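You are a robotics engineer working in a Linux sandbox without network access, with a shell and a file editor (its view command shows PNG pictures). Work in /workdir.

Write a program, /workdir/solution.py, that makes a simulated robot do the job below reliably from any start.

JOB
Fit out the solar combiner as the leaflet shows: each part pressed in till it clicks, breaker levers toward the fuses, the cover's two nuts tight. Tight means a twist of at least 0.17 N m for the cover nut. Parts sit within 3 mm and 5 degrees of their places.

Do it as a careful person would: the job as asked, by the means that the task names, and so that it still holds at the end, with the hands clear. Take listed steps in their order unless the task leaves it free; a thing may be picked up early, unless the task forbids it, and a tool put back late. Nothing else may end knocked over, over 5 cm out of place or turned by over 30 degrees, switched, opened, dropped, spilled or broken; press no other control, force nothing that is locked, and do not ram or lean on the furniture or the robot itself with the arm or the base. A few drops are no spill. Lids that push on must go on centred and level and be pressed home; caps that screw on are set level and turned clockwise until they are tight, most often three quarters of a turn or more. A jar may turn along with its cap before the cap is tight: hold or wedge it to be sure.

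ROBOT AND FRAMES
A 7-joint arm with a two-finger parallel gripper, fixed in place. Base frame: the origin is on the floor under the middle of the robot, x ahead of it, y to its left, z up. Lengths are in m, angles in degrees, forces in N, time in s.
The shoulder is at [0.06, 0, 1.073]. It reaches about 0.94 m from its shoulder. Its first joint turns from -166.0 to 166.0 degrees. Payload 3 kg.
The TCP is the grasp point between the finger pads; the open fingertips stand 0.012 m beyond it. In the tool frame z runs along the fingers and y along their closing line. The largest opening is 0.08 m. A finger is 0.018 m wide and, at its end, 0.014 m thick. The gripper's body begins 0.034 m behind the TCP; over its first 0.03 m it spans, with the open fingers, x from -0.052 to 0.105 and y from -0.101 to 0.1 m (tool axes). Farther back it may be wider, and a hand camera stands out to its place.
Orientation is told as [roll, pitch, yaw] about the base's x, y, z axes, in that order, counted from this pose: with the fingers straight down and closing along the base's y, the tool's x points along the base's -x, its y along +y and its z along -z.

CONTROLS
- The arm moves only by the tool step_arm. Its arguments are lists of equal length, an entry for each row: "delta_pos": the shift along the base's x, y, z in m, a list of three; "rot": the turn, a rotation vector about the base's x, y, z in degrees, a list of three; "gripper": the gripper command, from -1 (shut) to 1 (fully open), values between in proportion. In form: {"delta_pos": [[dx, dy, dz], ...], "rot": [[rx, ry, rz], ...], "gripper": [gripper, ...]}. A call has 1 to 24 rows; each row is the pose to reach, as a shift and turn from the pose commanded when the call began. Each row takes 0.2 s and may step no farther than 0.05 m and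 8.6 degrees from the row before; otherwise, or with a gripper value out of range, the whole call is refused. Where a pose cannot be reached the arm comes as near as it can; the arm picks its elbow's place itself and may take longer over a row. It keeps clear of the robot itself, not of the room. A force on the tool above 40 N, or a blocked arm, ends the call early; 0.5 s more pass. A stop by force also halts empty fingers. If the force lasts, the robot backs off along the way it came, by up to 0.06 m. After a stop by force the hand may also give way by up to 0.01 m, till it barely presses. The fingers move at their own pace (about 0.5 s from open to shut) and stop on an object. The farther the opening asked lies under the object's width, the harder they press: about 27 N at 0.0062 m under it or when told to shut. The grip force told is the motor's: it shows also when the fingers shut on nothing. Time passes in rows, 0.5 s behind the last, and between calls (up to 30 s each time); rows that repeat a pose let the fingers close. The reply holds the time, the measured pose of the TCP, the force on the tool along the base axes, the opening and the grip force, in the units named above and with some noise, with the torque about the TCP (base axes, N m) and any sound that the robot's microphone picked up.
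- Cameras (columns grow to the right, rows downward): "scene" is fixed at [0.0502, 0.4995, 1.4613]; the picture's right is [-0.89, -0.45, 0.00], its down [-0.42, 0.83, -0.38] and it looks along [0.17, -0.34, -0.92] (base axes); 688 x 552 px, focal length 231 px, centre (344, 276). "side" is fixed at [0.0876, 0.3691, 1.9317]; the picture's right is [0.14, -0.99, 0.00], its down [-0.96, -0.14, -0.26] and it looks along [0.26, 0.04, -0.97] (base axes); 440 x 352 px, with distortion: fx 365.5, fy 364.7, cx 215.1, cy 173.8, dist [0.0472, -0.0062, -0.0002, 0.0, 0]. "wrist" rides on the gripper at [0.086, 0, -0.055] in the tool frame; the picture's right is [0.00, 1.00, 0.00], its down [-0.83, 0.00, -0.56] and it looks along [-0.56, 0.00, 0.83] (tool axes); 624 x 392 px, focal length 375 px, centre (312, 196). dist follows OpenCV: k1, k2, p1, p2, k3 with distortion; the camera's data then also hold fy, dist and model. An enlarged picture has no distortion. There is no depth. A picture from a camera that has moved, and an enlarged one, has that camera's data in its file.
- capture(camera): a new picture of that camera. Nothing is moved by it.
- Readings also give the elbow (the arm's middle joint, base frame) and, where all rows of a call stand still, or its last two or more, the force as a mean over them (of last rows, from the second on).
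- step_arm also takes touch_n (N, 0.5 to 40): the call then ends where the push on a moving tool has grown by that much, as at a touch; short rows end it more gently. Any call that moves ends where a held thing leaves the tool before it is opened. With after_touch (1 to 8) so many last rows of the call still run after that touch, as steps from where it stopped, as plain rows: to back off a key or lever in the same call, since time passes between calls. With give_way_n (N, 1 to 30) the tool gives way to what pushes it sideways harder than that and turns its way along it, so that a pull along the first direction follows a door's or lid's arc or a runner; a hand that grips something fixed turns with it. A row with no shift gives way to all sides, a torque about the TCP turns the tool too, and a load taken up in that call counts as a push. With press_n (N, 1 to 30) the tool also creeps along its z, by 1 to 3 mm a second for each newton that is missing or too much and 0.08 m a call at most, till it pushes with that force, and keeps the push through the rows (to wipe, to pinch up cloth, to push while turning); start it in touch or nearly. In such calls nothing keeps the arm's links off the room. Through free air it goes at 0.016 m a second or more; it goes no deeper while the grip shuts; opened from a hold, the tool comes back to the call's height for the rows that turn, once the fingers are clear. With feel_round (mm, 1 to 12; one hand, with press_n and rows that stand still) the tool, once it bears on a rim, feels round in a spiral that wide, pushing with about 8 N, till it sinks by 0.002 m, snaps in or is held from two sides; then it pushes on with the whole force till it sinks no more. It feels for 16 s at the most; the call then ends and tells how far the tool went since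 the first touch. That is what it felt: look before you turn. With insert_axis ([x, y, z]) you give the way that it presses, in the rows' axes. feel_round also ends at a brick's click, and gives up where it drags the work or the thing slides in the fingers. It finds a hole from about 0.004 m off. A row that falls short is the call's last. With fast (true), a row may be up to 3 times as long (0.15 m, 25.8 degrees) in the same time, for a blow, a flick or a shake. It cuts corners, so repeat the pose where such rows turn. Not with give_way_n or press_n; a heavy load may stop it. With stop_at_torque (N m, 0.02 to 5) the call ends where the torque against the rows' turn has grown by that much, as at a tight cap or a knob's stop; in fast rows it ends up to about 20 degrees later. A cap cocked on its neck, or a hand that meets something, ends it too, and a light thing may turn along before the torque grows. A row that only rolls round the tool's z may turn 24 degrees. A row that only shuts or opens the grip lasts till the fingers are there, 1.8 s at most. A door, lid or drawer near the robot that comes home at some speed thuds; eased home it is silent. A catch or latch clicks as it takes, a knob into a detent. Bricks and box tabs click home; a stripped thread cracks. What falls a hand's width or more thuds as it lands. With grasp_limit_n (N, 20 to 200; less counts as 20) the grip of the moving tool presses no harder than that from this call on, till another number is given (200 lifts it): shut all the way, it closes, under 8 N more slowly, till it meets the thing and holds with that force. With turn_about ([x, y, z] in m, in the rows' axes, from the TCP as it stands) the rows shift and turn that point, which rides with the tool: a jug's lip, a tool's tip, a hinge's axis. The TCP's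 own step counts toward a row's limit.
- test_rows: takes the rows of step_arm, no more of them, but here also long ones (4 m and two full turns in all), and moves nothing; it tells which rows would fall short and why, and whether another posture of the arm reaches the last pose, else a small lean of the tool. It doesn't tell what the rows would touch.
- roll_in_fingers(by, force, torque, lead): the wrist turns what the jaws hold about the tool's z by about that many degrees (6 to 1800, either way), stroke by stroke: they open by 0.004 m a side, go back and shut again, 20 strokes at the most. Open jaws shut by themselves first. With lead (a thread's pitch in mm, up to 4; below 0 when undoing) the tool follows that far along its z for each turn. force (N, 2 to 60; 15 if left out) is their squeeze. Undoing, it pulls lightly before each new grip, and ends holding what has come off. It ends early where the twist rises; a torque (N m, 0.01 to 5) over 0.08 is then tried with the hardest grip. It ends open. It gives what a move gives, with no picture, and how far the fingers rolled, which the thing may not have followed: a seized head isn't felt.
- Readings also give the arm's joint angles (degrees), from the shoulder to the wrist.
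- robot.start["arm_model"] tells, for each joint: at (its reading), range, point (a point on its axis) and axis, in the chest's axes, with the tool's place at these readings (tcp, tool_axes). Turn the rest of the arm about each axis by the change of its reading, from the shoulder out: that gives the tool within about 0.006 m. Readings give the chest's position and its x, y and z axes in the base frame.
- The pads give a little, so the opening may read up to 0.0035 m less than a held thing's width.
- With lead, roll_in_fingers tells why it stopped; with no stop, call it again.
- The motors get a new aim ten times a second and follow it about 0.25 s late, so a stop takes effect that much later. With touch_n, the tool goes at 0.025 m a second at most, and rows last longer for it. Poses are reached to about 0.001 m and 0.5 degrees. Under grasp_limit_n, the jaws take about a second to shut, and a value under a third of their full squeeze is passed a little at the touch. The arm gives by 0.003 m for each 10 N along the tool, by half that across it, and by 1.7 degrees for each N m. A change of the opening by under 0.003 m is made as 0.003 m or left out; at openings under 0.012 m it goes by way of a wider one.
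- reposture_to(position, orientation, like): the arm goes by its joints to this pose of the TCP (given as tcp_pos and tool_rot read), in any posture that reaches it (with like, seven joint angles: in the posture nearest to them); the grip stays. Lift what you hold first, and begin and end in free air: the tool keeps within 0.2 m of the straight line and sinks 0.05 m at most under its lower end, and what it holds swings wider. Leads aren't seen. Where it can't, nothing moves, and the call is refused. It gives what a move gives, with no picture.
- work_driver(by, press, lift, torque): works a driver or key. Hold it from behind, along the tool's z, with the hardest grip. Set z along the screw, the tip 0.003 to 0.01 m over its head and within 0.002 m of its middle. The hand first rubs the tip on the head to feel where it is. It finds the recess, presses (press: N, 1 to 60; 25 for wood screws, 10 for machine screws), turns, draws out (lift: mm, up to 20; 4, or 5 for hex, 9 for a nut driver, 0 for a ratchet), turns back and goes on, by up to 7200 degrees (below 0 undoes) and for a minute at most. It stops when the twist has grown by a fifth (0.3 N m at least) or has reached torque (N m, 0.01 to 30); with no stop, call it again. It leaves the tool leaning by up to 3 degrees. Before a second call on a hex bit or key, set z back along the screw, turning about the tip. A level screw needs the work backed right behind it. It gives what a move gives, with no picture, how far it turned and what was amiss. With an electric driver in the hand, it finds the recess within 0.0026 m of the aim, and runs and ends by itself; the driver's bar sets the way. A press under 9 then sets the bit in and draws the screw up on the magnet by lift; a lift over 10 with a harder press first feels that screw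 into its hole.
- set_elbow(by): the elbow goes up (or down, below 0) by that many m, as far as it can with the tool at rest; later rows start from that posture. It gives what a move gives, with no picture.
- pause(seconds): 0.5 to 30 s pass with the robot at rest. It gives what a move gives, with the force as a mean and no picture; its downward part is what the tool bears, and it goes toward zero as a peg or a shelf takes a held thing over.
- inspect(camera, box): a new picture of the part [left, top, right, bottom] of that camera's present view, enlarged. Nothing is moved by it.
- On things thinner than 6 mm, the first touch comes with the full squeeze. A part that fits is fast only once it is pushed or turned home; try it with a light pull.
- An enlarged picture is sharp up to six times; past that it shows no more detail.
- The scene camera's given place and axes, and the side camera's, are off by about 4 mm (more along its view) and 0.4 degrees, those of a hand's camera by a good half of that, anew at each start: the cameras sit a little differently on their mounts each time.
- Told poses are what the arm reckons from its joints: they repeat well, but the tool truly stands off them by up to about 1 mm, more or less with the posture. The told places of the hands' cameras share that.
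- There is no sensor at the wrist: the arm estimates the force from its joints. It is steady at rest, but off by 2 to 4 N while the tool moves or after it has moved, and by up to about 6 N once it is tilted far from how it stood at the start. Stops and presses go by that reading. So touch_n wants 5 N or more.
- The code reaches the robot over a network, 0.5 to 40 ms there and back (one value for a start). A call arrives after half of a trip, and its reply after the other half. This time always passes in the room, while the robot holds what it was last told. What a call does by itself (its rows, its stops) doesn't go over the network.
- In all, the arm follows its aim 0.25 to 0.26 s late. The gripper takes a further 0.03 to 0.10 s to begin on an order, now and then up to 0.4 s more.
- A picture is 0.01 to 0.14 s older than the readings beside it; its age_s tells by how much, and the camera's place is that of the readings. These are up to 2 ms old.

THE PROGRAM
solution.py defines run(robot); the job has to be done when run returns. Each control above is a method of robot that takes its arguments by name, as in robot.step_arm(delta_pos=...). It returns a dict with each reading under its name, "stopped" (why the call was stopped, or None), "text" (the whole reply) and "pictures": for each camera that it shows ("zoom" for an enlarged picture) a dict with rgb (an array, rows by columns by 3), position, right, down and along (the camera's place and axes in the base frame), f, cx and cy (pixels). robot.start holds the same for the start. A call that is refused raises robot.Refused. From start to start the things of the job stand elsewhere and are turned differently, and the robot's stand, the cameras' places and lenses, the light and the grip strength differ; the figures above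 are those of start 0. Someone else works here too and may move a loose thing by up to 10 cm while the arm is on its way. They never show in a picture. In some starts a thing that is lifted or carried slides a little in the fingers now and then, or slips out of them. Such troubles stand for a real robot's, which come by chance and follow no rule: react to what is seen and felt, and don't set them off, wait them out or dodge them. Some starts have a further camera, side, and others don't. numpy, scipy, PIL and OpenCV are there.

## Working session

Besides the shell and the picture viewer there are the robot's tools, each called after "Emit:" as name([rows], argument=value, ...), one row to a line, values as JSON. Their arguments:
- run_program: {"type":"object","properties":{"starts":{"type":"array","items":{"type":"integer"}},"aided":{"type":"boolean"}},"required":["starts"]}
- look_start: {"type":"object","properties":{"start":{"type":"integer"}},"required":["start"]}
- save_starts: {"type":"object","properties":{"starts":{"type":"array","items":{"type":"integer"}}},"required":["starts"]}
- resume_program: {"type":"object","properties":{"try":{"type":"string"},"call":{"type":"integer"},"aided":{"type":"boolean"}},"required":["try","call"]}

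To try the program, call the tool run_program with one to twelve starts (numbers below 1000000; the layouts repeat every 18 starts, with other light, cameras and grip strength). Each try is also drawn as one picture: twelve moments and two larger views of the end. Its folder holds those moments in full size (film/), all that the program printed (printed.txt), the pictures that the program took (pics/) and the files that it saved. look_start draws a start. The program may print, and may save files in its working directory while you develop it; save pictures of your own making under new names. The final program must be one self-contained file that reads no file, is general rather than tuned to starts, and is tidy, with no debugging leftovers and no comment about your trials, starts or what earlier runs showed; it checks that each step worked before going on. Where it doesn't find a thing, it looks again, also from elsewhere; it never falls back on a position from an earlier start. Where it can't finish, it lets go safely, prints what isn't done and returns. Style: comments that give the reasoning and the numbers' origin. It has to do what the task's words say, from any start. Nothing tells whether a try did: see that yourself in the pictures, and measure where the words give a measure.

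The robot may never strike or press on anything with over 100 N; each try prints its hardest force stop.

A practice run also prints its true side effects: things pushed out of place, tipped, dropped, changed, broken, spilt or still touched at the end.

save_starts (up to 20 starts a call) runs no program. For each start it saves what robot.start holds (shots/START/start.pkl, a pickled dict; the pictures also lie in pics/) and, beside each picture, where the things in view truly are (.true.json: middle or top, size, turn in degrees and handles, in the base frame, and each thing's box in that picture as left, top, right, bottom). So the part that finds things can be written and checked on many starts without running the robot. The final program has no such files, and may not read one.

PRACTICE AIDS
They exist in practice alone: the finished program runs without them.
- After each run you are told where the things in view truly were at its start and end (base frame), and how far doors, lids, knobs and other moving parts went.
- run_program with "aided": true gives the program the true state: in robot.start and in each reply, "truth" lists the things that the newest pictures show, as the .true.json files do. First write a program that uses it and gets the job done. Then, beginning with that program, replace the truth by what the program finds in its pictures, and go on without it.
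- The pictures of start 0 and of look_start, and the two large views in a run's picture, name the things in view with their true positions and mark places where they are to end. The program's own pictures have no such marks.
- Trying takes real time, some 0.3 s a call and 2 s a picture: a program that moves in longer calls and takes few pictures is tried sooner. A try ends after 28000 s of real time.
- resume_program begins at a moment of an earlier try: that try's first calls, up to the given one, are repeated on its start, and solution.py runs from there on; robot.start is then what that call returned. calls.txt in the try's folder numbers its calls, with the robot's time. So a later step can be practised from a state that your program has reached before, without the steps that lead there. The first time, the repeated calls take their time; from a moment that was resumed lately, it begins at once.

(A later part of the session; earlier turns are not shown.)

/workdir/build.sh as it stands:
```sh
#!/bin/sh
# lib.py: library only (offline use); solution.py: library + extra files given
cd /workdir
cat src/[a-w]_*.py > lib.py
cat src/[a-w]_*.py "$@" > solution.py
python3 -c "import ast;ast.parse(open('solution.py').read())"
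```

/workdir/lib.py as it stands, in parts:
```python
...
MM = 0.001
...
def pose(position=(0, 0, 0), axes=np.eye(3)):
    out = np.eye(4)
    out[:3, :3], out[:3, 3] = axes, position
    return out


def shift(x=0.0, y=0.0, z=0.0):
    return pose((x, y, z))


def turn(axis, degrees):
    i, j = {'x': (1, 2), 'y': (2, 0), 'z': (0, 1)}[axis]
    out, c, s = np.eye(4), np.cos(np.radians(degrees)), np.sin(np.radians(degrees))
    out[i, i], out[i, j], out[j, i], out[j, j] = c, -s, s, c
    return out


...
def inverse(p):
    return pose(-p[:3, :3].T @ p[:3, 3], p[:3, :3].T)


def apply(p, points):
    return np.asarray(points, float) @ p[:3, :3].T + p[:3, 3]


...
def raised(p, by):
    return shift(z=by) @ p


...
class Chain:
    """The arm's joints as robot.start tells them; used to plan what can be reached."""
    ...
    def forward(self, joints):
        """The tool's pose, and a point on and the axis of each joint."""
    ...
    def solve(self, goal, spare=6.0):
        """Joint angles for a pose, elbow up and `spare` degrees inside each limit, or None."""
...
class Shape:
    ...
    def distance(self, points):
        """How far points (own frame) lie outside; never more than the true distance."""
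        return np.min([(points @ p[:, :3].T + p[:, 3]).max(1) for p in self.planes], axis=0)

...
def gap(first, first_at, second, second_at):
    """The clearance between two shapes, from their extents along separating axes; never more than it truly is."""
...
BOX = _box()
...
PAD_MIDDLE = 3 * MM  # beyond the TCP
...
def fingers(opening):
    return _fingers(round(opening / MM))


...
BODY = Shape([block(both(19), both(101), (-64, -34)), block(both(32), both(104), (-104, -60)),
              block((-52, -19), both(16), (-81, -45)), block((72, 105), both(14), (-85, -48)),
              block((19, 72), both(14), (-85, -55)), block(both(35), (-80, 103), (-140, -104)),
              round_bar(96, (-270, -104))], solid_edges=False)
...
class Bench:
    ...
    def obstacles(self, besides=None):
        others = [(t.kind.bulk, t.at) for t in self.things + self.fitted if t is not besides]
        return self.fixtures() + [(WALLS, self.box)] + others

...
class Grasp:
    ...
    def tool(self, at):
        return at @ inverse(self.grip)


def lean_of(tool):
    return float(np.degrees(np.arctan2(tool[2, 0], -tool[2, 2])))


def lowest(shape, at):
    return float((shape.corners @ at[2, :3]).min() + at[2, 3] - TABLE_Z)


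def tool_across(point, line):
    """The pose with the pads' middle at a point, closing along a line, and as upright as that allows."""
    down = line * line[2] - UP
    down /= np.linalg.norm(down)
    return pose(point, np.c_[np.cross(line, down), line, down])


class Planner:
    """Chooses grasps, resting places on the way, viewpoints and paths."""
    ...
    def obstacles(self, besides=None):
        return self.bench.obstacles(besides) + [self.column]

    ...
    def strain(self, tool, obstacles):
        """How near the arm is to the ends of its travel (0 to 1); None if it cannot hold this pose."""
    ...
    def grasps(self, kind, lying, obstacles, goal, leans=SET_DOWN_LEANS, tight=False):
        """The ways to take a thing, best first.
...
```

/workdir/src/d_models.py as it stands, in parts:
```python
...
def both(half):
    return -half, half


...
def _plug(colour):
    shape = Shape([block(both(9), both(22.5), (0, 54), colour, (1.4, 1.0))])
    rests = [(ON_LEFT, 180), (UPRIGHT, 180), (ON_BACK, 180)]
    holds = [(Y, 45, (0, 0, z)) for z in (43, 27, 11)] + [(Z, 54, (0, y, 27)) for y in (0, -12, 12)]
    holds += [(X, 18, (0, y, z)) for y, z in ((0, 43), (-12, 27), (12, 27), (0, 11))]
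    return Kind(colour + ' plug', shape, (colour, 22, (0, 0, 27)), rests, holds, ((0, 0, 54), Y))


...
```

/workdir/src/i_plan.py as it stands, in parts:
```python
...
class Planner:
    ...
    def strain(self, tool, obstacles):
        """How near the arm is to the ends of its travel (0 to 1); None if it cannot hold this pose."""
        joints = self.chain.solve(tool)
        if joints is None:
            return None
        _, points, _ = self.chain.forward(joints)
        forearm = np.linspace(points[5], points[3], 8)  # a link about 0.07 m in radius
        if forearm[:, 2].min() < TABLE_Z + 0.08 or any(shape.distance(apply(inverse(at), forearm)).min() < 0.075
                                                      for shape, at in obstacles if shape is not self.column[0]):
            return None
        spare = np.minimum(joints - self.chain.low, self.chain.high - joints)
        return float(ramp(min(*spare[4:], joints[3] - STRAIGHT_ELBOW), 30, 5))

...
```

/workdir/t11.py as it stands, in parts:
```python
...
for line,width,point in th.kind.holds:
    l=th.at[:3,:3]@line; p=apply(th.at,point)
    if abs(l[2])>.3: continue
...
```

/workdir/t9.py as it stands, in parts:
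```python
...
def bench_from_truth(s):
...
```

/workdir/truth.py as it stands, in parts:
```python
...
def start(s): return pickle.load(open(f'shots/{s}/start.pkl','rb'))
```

View /workdir/v/p.png

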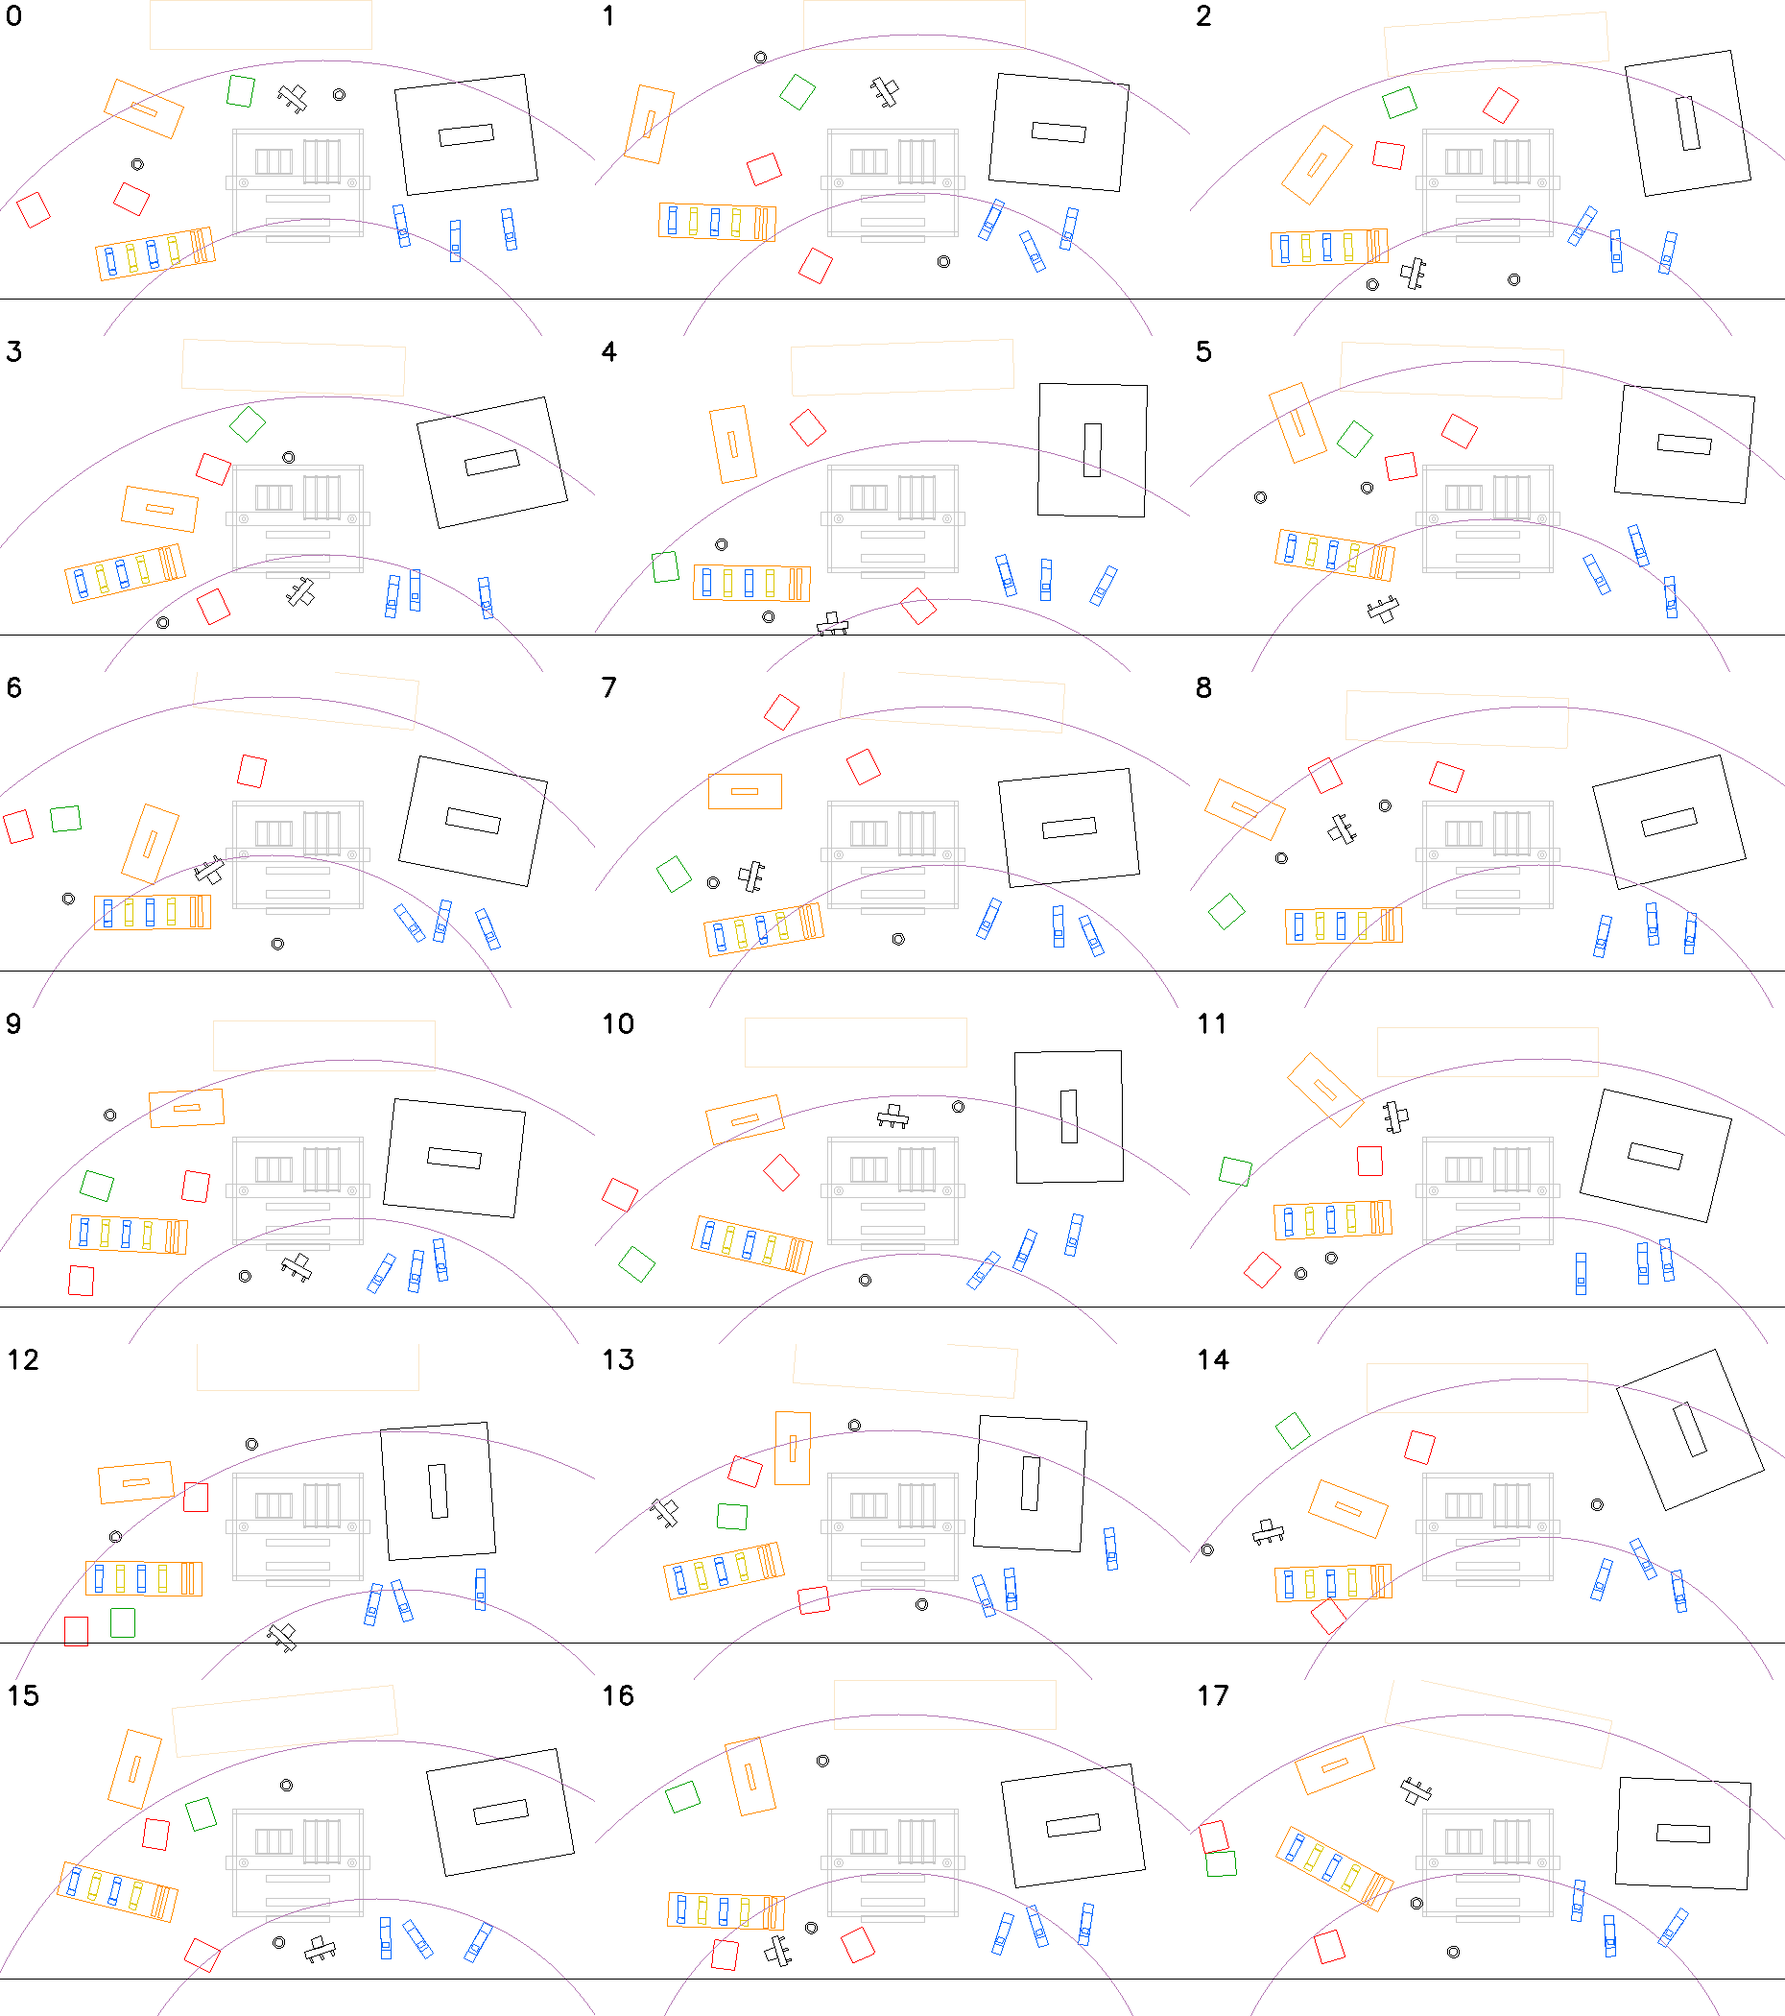

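```bash
cd /workdir && timeout 200 python3 t11.py 0 2 "red plug" | cut -c1-200 | head -16; timeout 200 python3 t9.py 0 2;  timeout 200 python3 t9.py 1 2
```

```text
box yaw -44.9756006779753 bearing 45.616127331984885 shoulder [6.010e-02 1.000e-04 1.073e+00] 0.714394862803478
0.045 0.043000000000000003 146 -40:--/-22l -30:36/-13l -20:63/-0l -10:77/1b 0:87/-3b 10:94/-6b 20:99/-9b 30:100/-12b 40:97/-15b 50:97/-17b
0.045 0.043000000000000003 -34 -40:--/-31b -30:100/-16b -20:99/-9b -10:94/-6b 0:87/-3b 10:77/1b 20:63/3b 30:36/2b 40:--/-3l 50:--/-23l
0.045 0.027 146 -40:--/-17l -30:--/-23l -20:55/-11l -10:72/4l 0:83/11b 10:91/8b 20:96/4b 30:97/-5b 40:95/-14b 50:94/-19b
0.045 0.027 -34 -40:--/-31b -30:97/-20b -20:96/-2b -10:91/8b 0:83/11b 10:72/15b 20:55/8l 30:--/-2l 40:--/-13l 50:--/-33l
0.045 0.011 146 -40:--/-23l -30:--/-21l -20:45/-21l -10:66/-7l 0:78/9l 10:87/13b 20:92/7b 30:94/-5b 40:92/-17b 50:91/-27b
0.045 0.011 -34 -40:92/-31b -30:94/-18b -20:92/-2b -10:87/13b 0:78/14l 10:66/8l 20:45/-2l 30:--/-13l 40:--/-23l 50:--/-43l
0.054 0.027 -124 -40:--/-18l -30:--/-9l -20:--/0b -10:--/-3b 0:--/-5b 10:88/-7b 20:91/-9b 30:92/-12b 40:92/-13b 50:92/-21b
0.054 0.027 56 -40:92/-30b -30:92/-25b -20:91/-9b -10:88/-7b 0:83/-5b 10:75/-3b 20:65/0b 30:50/-9l 40:--/-18l 50:--/-27l
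0.054 0.027 -124 -40:--/-13l -30:--/-4b -20:--/-7b -10:--/-8b 0:--/-9b 10:90/-11b 20:93/-13b 30:94/-14b 40:93/-17b 50:93/-27b
0.054 0.027 56 -40:93/-22b -30:94/-23b -20:93/-13b -10:90/-11b 0:85/-9b 10:78/-8b 20:68/-7b 30:55/-4b 40:--/-13l 50:--/-21l
0.054 0.027 -124 -40:--/-24l -30:--/-15l -20:--/-6l -10:--/0l 0:--/1b 10:--/-1b 20:90/-3b 30:91/-5b 40:91/-7b 50:90/-15b
0.054 0.027 56 -40:91/-24b -30:91/-24b -20:90/-8b -10:86/-1b 0:80/1b 10:72/0l 20:61/-6l 30:42/-15l 40:--/-24l 50:--/-33l
[-164.  -99. -164.    6. -164.  -33. -209.] [164.  99. 164. 174. 164. 179. 119.]
30 [(np.float64(0.0), [34.0, 80.0, 25.0, 36.0, -9.0, 91.0, 34.0]), (np.float64(0.0), [41.0, 78.0, 6.0, 36.0, 10.0, 92.0, 29.0]), (np.float64(0.0), [43.0, 78.0, -0.0, 36.0, 15.0, 92.0, 28.0])]
35 [(np.float64(11.4), [37.0, 84.0, 18.0, 27.0, -0.0, 99.0, 32.0]), (np.float64(11.4), [37.0, 84.0, 18.0, 27.0, -0.0, 99.0, 32.0]), (np.float64(11.4), [37.0, 84.0, 18.0, 27.0, -0.0, 99.0, 32.0])]
2 23s plug:0>0,-30>60,0>0, plug:50>-40,0>0, plug:FAIL(9s) bar:0>0,50>-40,
2 29s plug:-10>-10,-30>60,0>0, plug:0>0,-30>60,0>0, plug:FAIL(10s) bar:0>0,50>-40,
```

```bash
cd /workdir && python3 - <<'E'
import re
p='src/d_models.py'; s=open(p).read()
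s=s.replace("""((0, 43), (-12, 27), (12, 27), (0, 11))]
""","""((0, 43), (-12, 27), (12, 27), (0, 11))]
    holds += [((0, side * 0.64, 0.768), 68.5, (0, 0, 27)) for side in both(1)]  # corner to corner, at the end of reach
""")
open(p,'w').write(s)
E
./build.sh; timeout 200 python3 t9.py 0 4 & timeout 200 python3 t9.py 1 4; wait
```

```text
4 27s plug:-20>70,0>0, plug:-30>60,0>0, plug:FAIL(11s) bar:0>0,50>-40, guar:20>20,0>0, cove:-10>-10,
4 32s plug:0>0,50>-40,0>0, plug:0>0,-20>70,0>0, plug:FAIL(11s) bar:0>0,50>-40, guar:20>20,0>0, cove:-10>-10,
```

```bash
cd /workdir && timeout 200 python3 t11.py 0 4 "red plug" | cut -c1-200 | (head -1; tail -9 | head -5)
```

```text
box yaw -90.06664280971313 bearing 18.553221032083528 shoulder [5.980e-02 1.240e-04 1.073e+00] 0.865071261443819
```

```bash
cd /workdir && sed -i 's/l=th.at\[:3,:3\]@line; p=apply(th.at,point)$/l=th.at[:3,:3]@np.array(line); p=apply(th.at,point)/' t11.py; timeout 200 python3 t11.py 0 4 "red plug" > o1.txt; cut -c1-200 o1.txt | tail -9 | head -5
```

```text
0.0685 0.027 -29 -40:48/3f -30:38/6f -20:--/8f -10:--/13f 0:--/17f 10:--/23f 20:--/19l 30:--/9l 40:--/-6l 50:--/-52l
0.0685 0.027 151 -40:--/-21l -30:--/-9l -20:--/-22l -10:--/-15l 0:--/2l 10:--/13f 20:--/8f 30:38/6f 40:48/3f 50:50/-4f
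0.0685 0.027 -108 -40:--/-25f -30:--/-18f -20:--/-8l -10:--/-6l 0:--/-3l 10:--/-4l 20:--/-7l 30:--/-10l 40:--/-14l 50:--/-18l
0.0685 0.027 72 -40:--/-14l -30:--/-10l -20:--/-7l -10:--/-4l 0:--/-3l 10:--/-6l 20:--/-8l 30:--/-10l 40:--/-10l 50:--/-10l
[-164.  -99. -164.    6. -164.  -33. -209.] [164.  99. 164. 174. 164. 179. 119.]
```

```bash
cd /workdir && cat > t17.py <<'E'
import sys; a=sys.argv[1:]; sys.argv=['x',a[0]]
exec(open('t9.py').read())
s=int(a[1]); B=bench_from_truth(s)
PL=Planner(Chain(start(s)),B); C=PL.chain
th=max((t for t in B.things if t.kind.name==a[2]),key=lambda t:np.linalg.norm(t.at[:2,3]-C.shoulder[:2]))
ob=PL.obstacles(th)
for tight in (False,True):
    t0=time.time(); G=PL.grasps(th.kind,th.at,ob,th.at,tight=tight)
    print(tight,round(time.time()-t0,1),[(round(g.cost,1),round(g.width*1000),round(lean_of(g.tool(th.at))),round(g.opening*1000)) for g in G[:8]])
E
python3 t17.py 0 4 "red plug";  python3 t17.py 0 2 "red plug"
```

```text
False 0.9 []
True 9.2 []
False 0.3 [(np.float64(0.7), 45, 0, 67), (np.float64(1.0), 45, 0, 67), (np.float64(1.0), 45, 0, 67), (np.float64(1.0), 45, 10, 67), (np.float64(1.2), 45, 0, 67), (np.float64(1.2), 45, 10, 67), (np.float64(1.2), 45, -10, 67), (np.float64(1.6), 45, 10, 67)]
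True 2.9 [(np.float64(0.7), 45, 0, 67), (np.float64(1.0), 45, 0, 67), (np.float64(1.0), 45, 0, 67), (np.float64(1.0), 45, 10, 67), (np.float64(1.2), 45, 0, 67), (np.float64(1.2), 45, 10, 67), (np.float64(1.2), 45, -10, 67), (np.float64(1.6), 45, 10, 67)]
```

```bash
cd /workdir && cat >> t17.py <<'E'
if len(a)>3:
    names=['box','leaf','walls']+[t.kind.name for t in B.things if t is not th]+['col']
    line,width,point=th.kind.holds[-2]; point=apply(th.at,point)
    for side,lean in itertools.product((-1,1),(-40,-30,30,40)):
        tool=tool_across(point,side*th.at[:3,:3]@np.array(line))@turn('y',lean)@shift(z=-PAD_MIDDLE)
        tips=fingers(width+.008); o=[]
        for by in (0.003,.02,.045,.075):
            t=raised(tool,by); j=C.solve(t); r=[min(gap(BODY,t,*o),gap(tips,t,*o)+.003) for o in ob]; k=np.argmin(r)
            o.append((None if j is None else j.round().tolist()[1:4:2],round(r[k]*1000),names[k],PL.strain(t,ob)))
        print(side,lean,round(lowest(tips,tool)*1000,1),round(lowest(BODY,tool)*1000),round(gap(tips,tool,th.kind.bulk,th.at)*1000,1),round(gap(BODY,tool,th.kind.bulk,th.at)*1000,1),o)
E
python3 t17.py 0 4 "red plug" x | tail -8
```

```text
-1 -40 -3.7 -19 4.0 8.3 [([79.0, 48.0], 3, 'fuse guard', None), ([76.0, 51.0], 12, 'fuse guard', None), ([72.0, 55.0], 30, 'fuse guard', 0.06901876407474021), ([67.0, 59.0], 47, 'box', 0.0)]
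-1 -30 -3.3 1 4.0 13.5 [([83.0, 37.0], 5, 'fuse guard', None), ([79.0, 43.0], 18, 'fuse guard', None), ([74.0, 47.0], 38, 'fuse guard', 0.38481976835205217), ([70.0, 52.0], 54, 'box', 0.21984391668664585)]
-1 30 -3.3 25 4.0 13.5 [(None, 8, 'leaf', None), (None, 18, 'leaf', None), (None, 33, 'leaf', None), (None, 51, 'leaf', None)]
-1 40 -3.7 12 4.0 8.5 [(None, -7, 'leaf', None), (None, 3, 'leaf', None), (None, 18, 'leaf', None), (None, 35, 'leaf', None)]
1 -40 -3.7 -19 4.0 8.5 [(None, -22, 'leaf', None), (None, -12, 'leaf', None), (None, -16, 'leaf', None), (None, -12, 'leaf', None)]
1 -30 -3.3 1 4.0 13.5 [(None, -10, 'leaf', None), (None, -15, 'leaf', None), (None, -18, 'leaf', None), (None, -1, 'leaf', None)]
1 30 -3.3 25 4.0 13.5 [([83.0, 37.0], 5, 'fuse guard', None), ([79.0, 43.0], 18, 'fuse guard', None), ([74.0, 47.0], 32, 'fuse board', 0.38379749808790875), ([70.0, 52.0], 51, 'fuse board', 0.21898830166150732)]
1 40 -3.7 12 4.0 8.3 [([79.0, 48.0], 3, 'fuse guard', None), ([76.0, 51.0], 12, 'fuse guard', None), ([72.0, 55.0], 30, 'fuse guard', 0.06832907360946933), ([67.0, 59.0], 36, 'col', 0.0)]
```

```bash
cd /workdir && cat >> t17.py <<'E'
    for side,lean in ((-1,-30),(1,30),(1,40)):
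        tool=raised(tool_across(point,side*th.at[:3,:3]@np.array(line))@turn('y',lean)@shift(z=-PAD_MIDDLE),.005)
        j=C.solve(tool); pts=C.forward(j)[1]; fa=np.linspace(pts[5],pts[3],8)
        print(j.round(),(apply(inverse(B.box),pts[3:])*1000).round().tolist(),[(n,round(sh.distance(apply(inverse(at),fa)).min()*1000)) for n,(sh,at) in zip(names,ob) if sh.distance(apply(inverse(at),fa)).min()<.11])
E
python3 t17.py 0 4 "red plug" x | tail -3
```

```text
[ 21.  83.  -3.  38. -21.  35.  46.] [[-4.0, -346.0, 291.0], [-127.0, 6.0, 165.0], [-127.0, 6.0, 165.0], [-170.0, 122.0, 103.0]] [('box', 59)]
[  21.   83.   -3.   38.  -21.   35. -134.] [[-4.0, -346.0, 291.0], [-126.0, 6.0, 165.0], [-126.0, 6.0, 165.0], [-170.0, 122.0, 103.0]] [('box', 59)]
[  22.   79.   -7.   49.  -37.   22. -116.] [[-7.0, -344.0, 315.0], [-112.0, -4.0, 150.0], [-112.0, -4.0, 150.0], [-173.0, 107.0, 93.0]] [('box', 44)]
```

```bash
cd /workdir && cut -c1-200 o1.txt | head -13
```

```text
box yaw -90.06664280971313 bearing 18.553221032083528 shoulder [5.980e-02 1.240e-04 1.073e+00] 0.865071261443819
0.045 0.043000000000000003 -159 -40:--/-10l -30:--/0l -20:--/11l -10:--/20l 0:--/23f 10:--/18b 20:--/7b 30:--/-4b 40:--/-13b 50:--/-23b
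0.045 0.043000000000000003 21 -40:59/-31b -30:54/-11b -20:37/-2b -10:--/14b 0:--/23f 10:--/20l 20:--/11l 30:--/0l 40:--/-10l 50:--/-24l
0.045 0.027 -159 -40:--/-20l -30:--/-10l -20:--/1l -10:--/10l 0:--/16l 10:--/22b 20:--/15b 30:--/6b 40:--/-3b 50:--/-14b
0.045 0.027 21 -40:51/-31b -30:42/-21b -20:--/-7b -10:--/12b 0:--/16l 10:--/10l 20:--/1l 30:--/-10l 40:--/-20l 50:--/-34l
0.045 0.011 -159 -40:--/-30l -30:--/-20l -20:--/-9l -10:--/0l 0:--/6l 10:--/12l 20:--/18l 30:--/20l 40:--/8b 50:--/-1b
0.045 0.011 21 -40:38/-30b -30:--/-25b -20:--/-8b -10:--/12b 0:--/6l 10:--/0l 20:--/-9l 30:--/-20l 40:--/-30l 50:--/-44l
0.054 0.027 -69 -40:--/-13f -30:--/-9f -20:--/2f -10:--/12f 0:--/17b 10:--/5l 20:--/-6l 30:--/-16l 40:--/-25l 50:--/-36l
0.054 0.027 111 -40:--/-25l -30:--/-16l -20:--/-6l -10:--/5l 0:--/17b 10:--/13b 20:--/8b 30:--/3b 40:--/-2b 50:--/-3b
0.054 0.027 -69 -40:--/-4b -30:--/0f -20:--/8b -10:--/13b 0:--/6l 10:--/-3l 20:--/-12l 30:--/-22l 40:--/-31l 50:--/-42l
0.054 0.027 111 -40:--/-31l -30:--/-22l -20:--/-12l -10:--/-3l 0:--/6l 10:--/13b 20:--/8b 30:--/3b 40:--/-4b 50:--/-11b
0.054 0.027 -69 -40:--/-23f -30:--/-18f -20:--/-8f -10:--/12f 0:--/17b 10:--/13b 20:--/4l 30:--/-8l 40:--/-19l 50:--/-30l
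0.054 0.027 111 -40:--/-19l -30:--/-9l -20:--/3l -10:--/13b 0:--/17b 10:--/13b 20:--/9b 30:--/7b 40:--/5b 50:--/-4f
```

```bash
cd /workdir && cat > t18.py <<'E'
import sys; a=sys.argv[1:]; sys.argv=['x','0']
exec(open('t9.py').read())
s=4; B=bench_from_truth(s)
PL=Planner(Chain(start(s)),B); C=PL.chain
th=max((t for t in B.things if t.kind.name=='red plug'),key=lambda t:np.linalg.norm(t.at[:2,3]-C.shoulder[:2]))
ob=PL.obstacles(th); names=['box','leaf','walls']+[t.kind.name for t in B.things if t is not th]+['col']
for z,skew,side,lean in itertools.product((43,50),(-28,-14,0),(-1,1),(10,15,20,25,30)):
    point=apply(th.at,(0,0,z*MM)); at=pose(point)@turn('z',skew)@pose(-point)@th.at
    for sg in (1,-1):
        tool=raised(tool_across(point,side*at[:3,1])@turn('y',sg*lean)@shift(z=-PAD_MIDDLE),.004)
        j=C.solve(tool)
        if j is None: continue
        tips=fingers(.045+.018); r=[min(gap(BODY,tool,*o),gap(tips,tool,*o)+.003) for o in ob]; k=np.argmin(r)
        pts=C.forward(j)[1]; fa=np.linspace(pts[5],pts[3],8)
        if r[k]>0: print(z,skew,side,sg*lean,j.round().tolist(),round(r[k]*1000),names[k],round(BOX.distance(apply(inverse(B.box),fa)).min()*1000))
E
python3 t18.py
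```

```text
43 -28 -1 20 [18.0, 79.0, -0.0, 43.0, -3.0, 38.0, -172.0] 7 box 75
43 -28 -1 25 [18.0, 75.0, -1.0, 52.0, -4.0, 28.0, -171.0] 2 box 61
43 -14 -1 20 [17.0, 79.0, 1.0, 42.0, 4.0, 39.0, -192.0] 7 box 75
43 -14 -1 25 [17.0, 75.0, 1.0, 52.0, 6.0, 28.0, -194.0] 2 box 61
50 -28 -1 20 [18.0, 76.0, -0.0, 49.0, -3.0, 36.0, -172.0] 7 box 75
50 -28 -1 25 [18.0, 73.0, -1.0, 56.0, -4.0, 26.0, -171.0] 2 box 61
50 -14 -1 20 [17.0, 76.0, 1.0, 48.0, 4.0, 36.0, -192.0] 7 box 75
50 -14 -1 25 [17.0, 73.0, 1.0, 56.0, 7.0, 26.0, -195.0] 2 box 61
```

```bash
cd /workdir && sed -i 's/forearm = np.linspace(points\[5\], points\[3\], 8)  # a link about 0.07 m in radius/forearm = np.linspace(points[5], points[3], 8)  # a link about 0.06 m in radius/; s/forearm)).min() < 0.075/forearm)).min() < 0.068/' src/i_plan.py && ./build.sh;  timeout 200 python3 t9.py 0 4 & timeout 200 python3 t9.py 1 4; wait
```

```text
4 30s plug:-20>70,0>0, plug:-30>60,0>0, plug:s20>20,-20>70,0>0,(13s) bar:0>0,50>-40, guar:20>20,0>0, cove:-10>-10,
4 35s plug:0>0,50>-40,0>0, plug:0>0,-20>70,0>0, plug:s20>20,-20>70,0>0,(13s) bar:0>0,50>-40, guar:20>20,0>0, cove:-10>-10,
```

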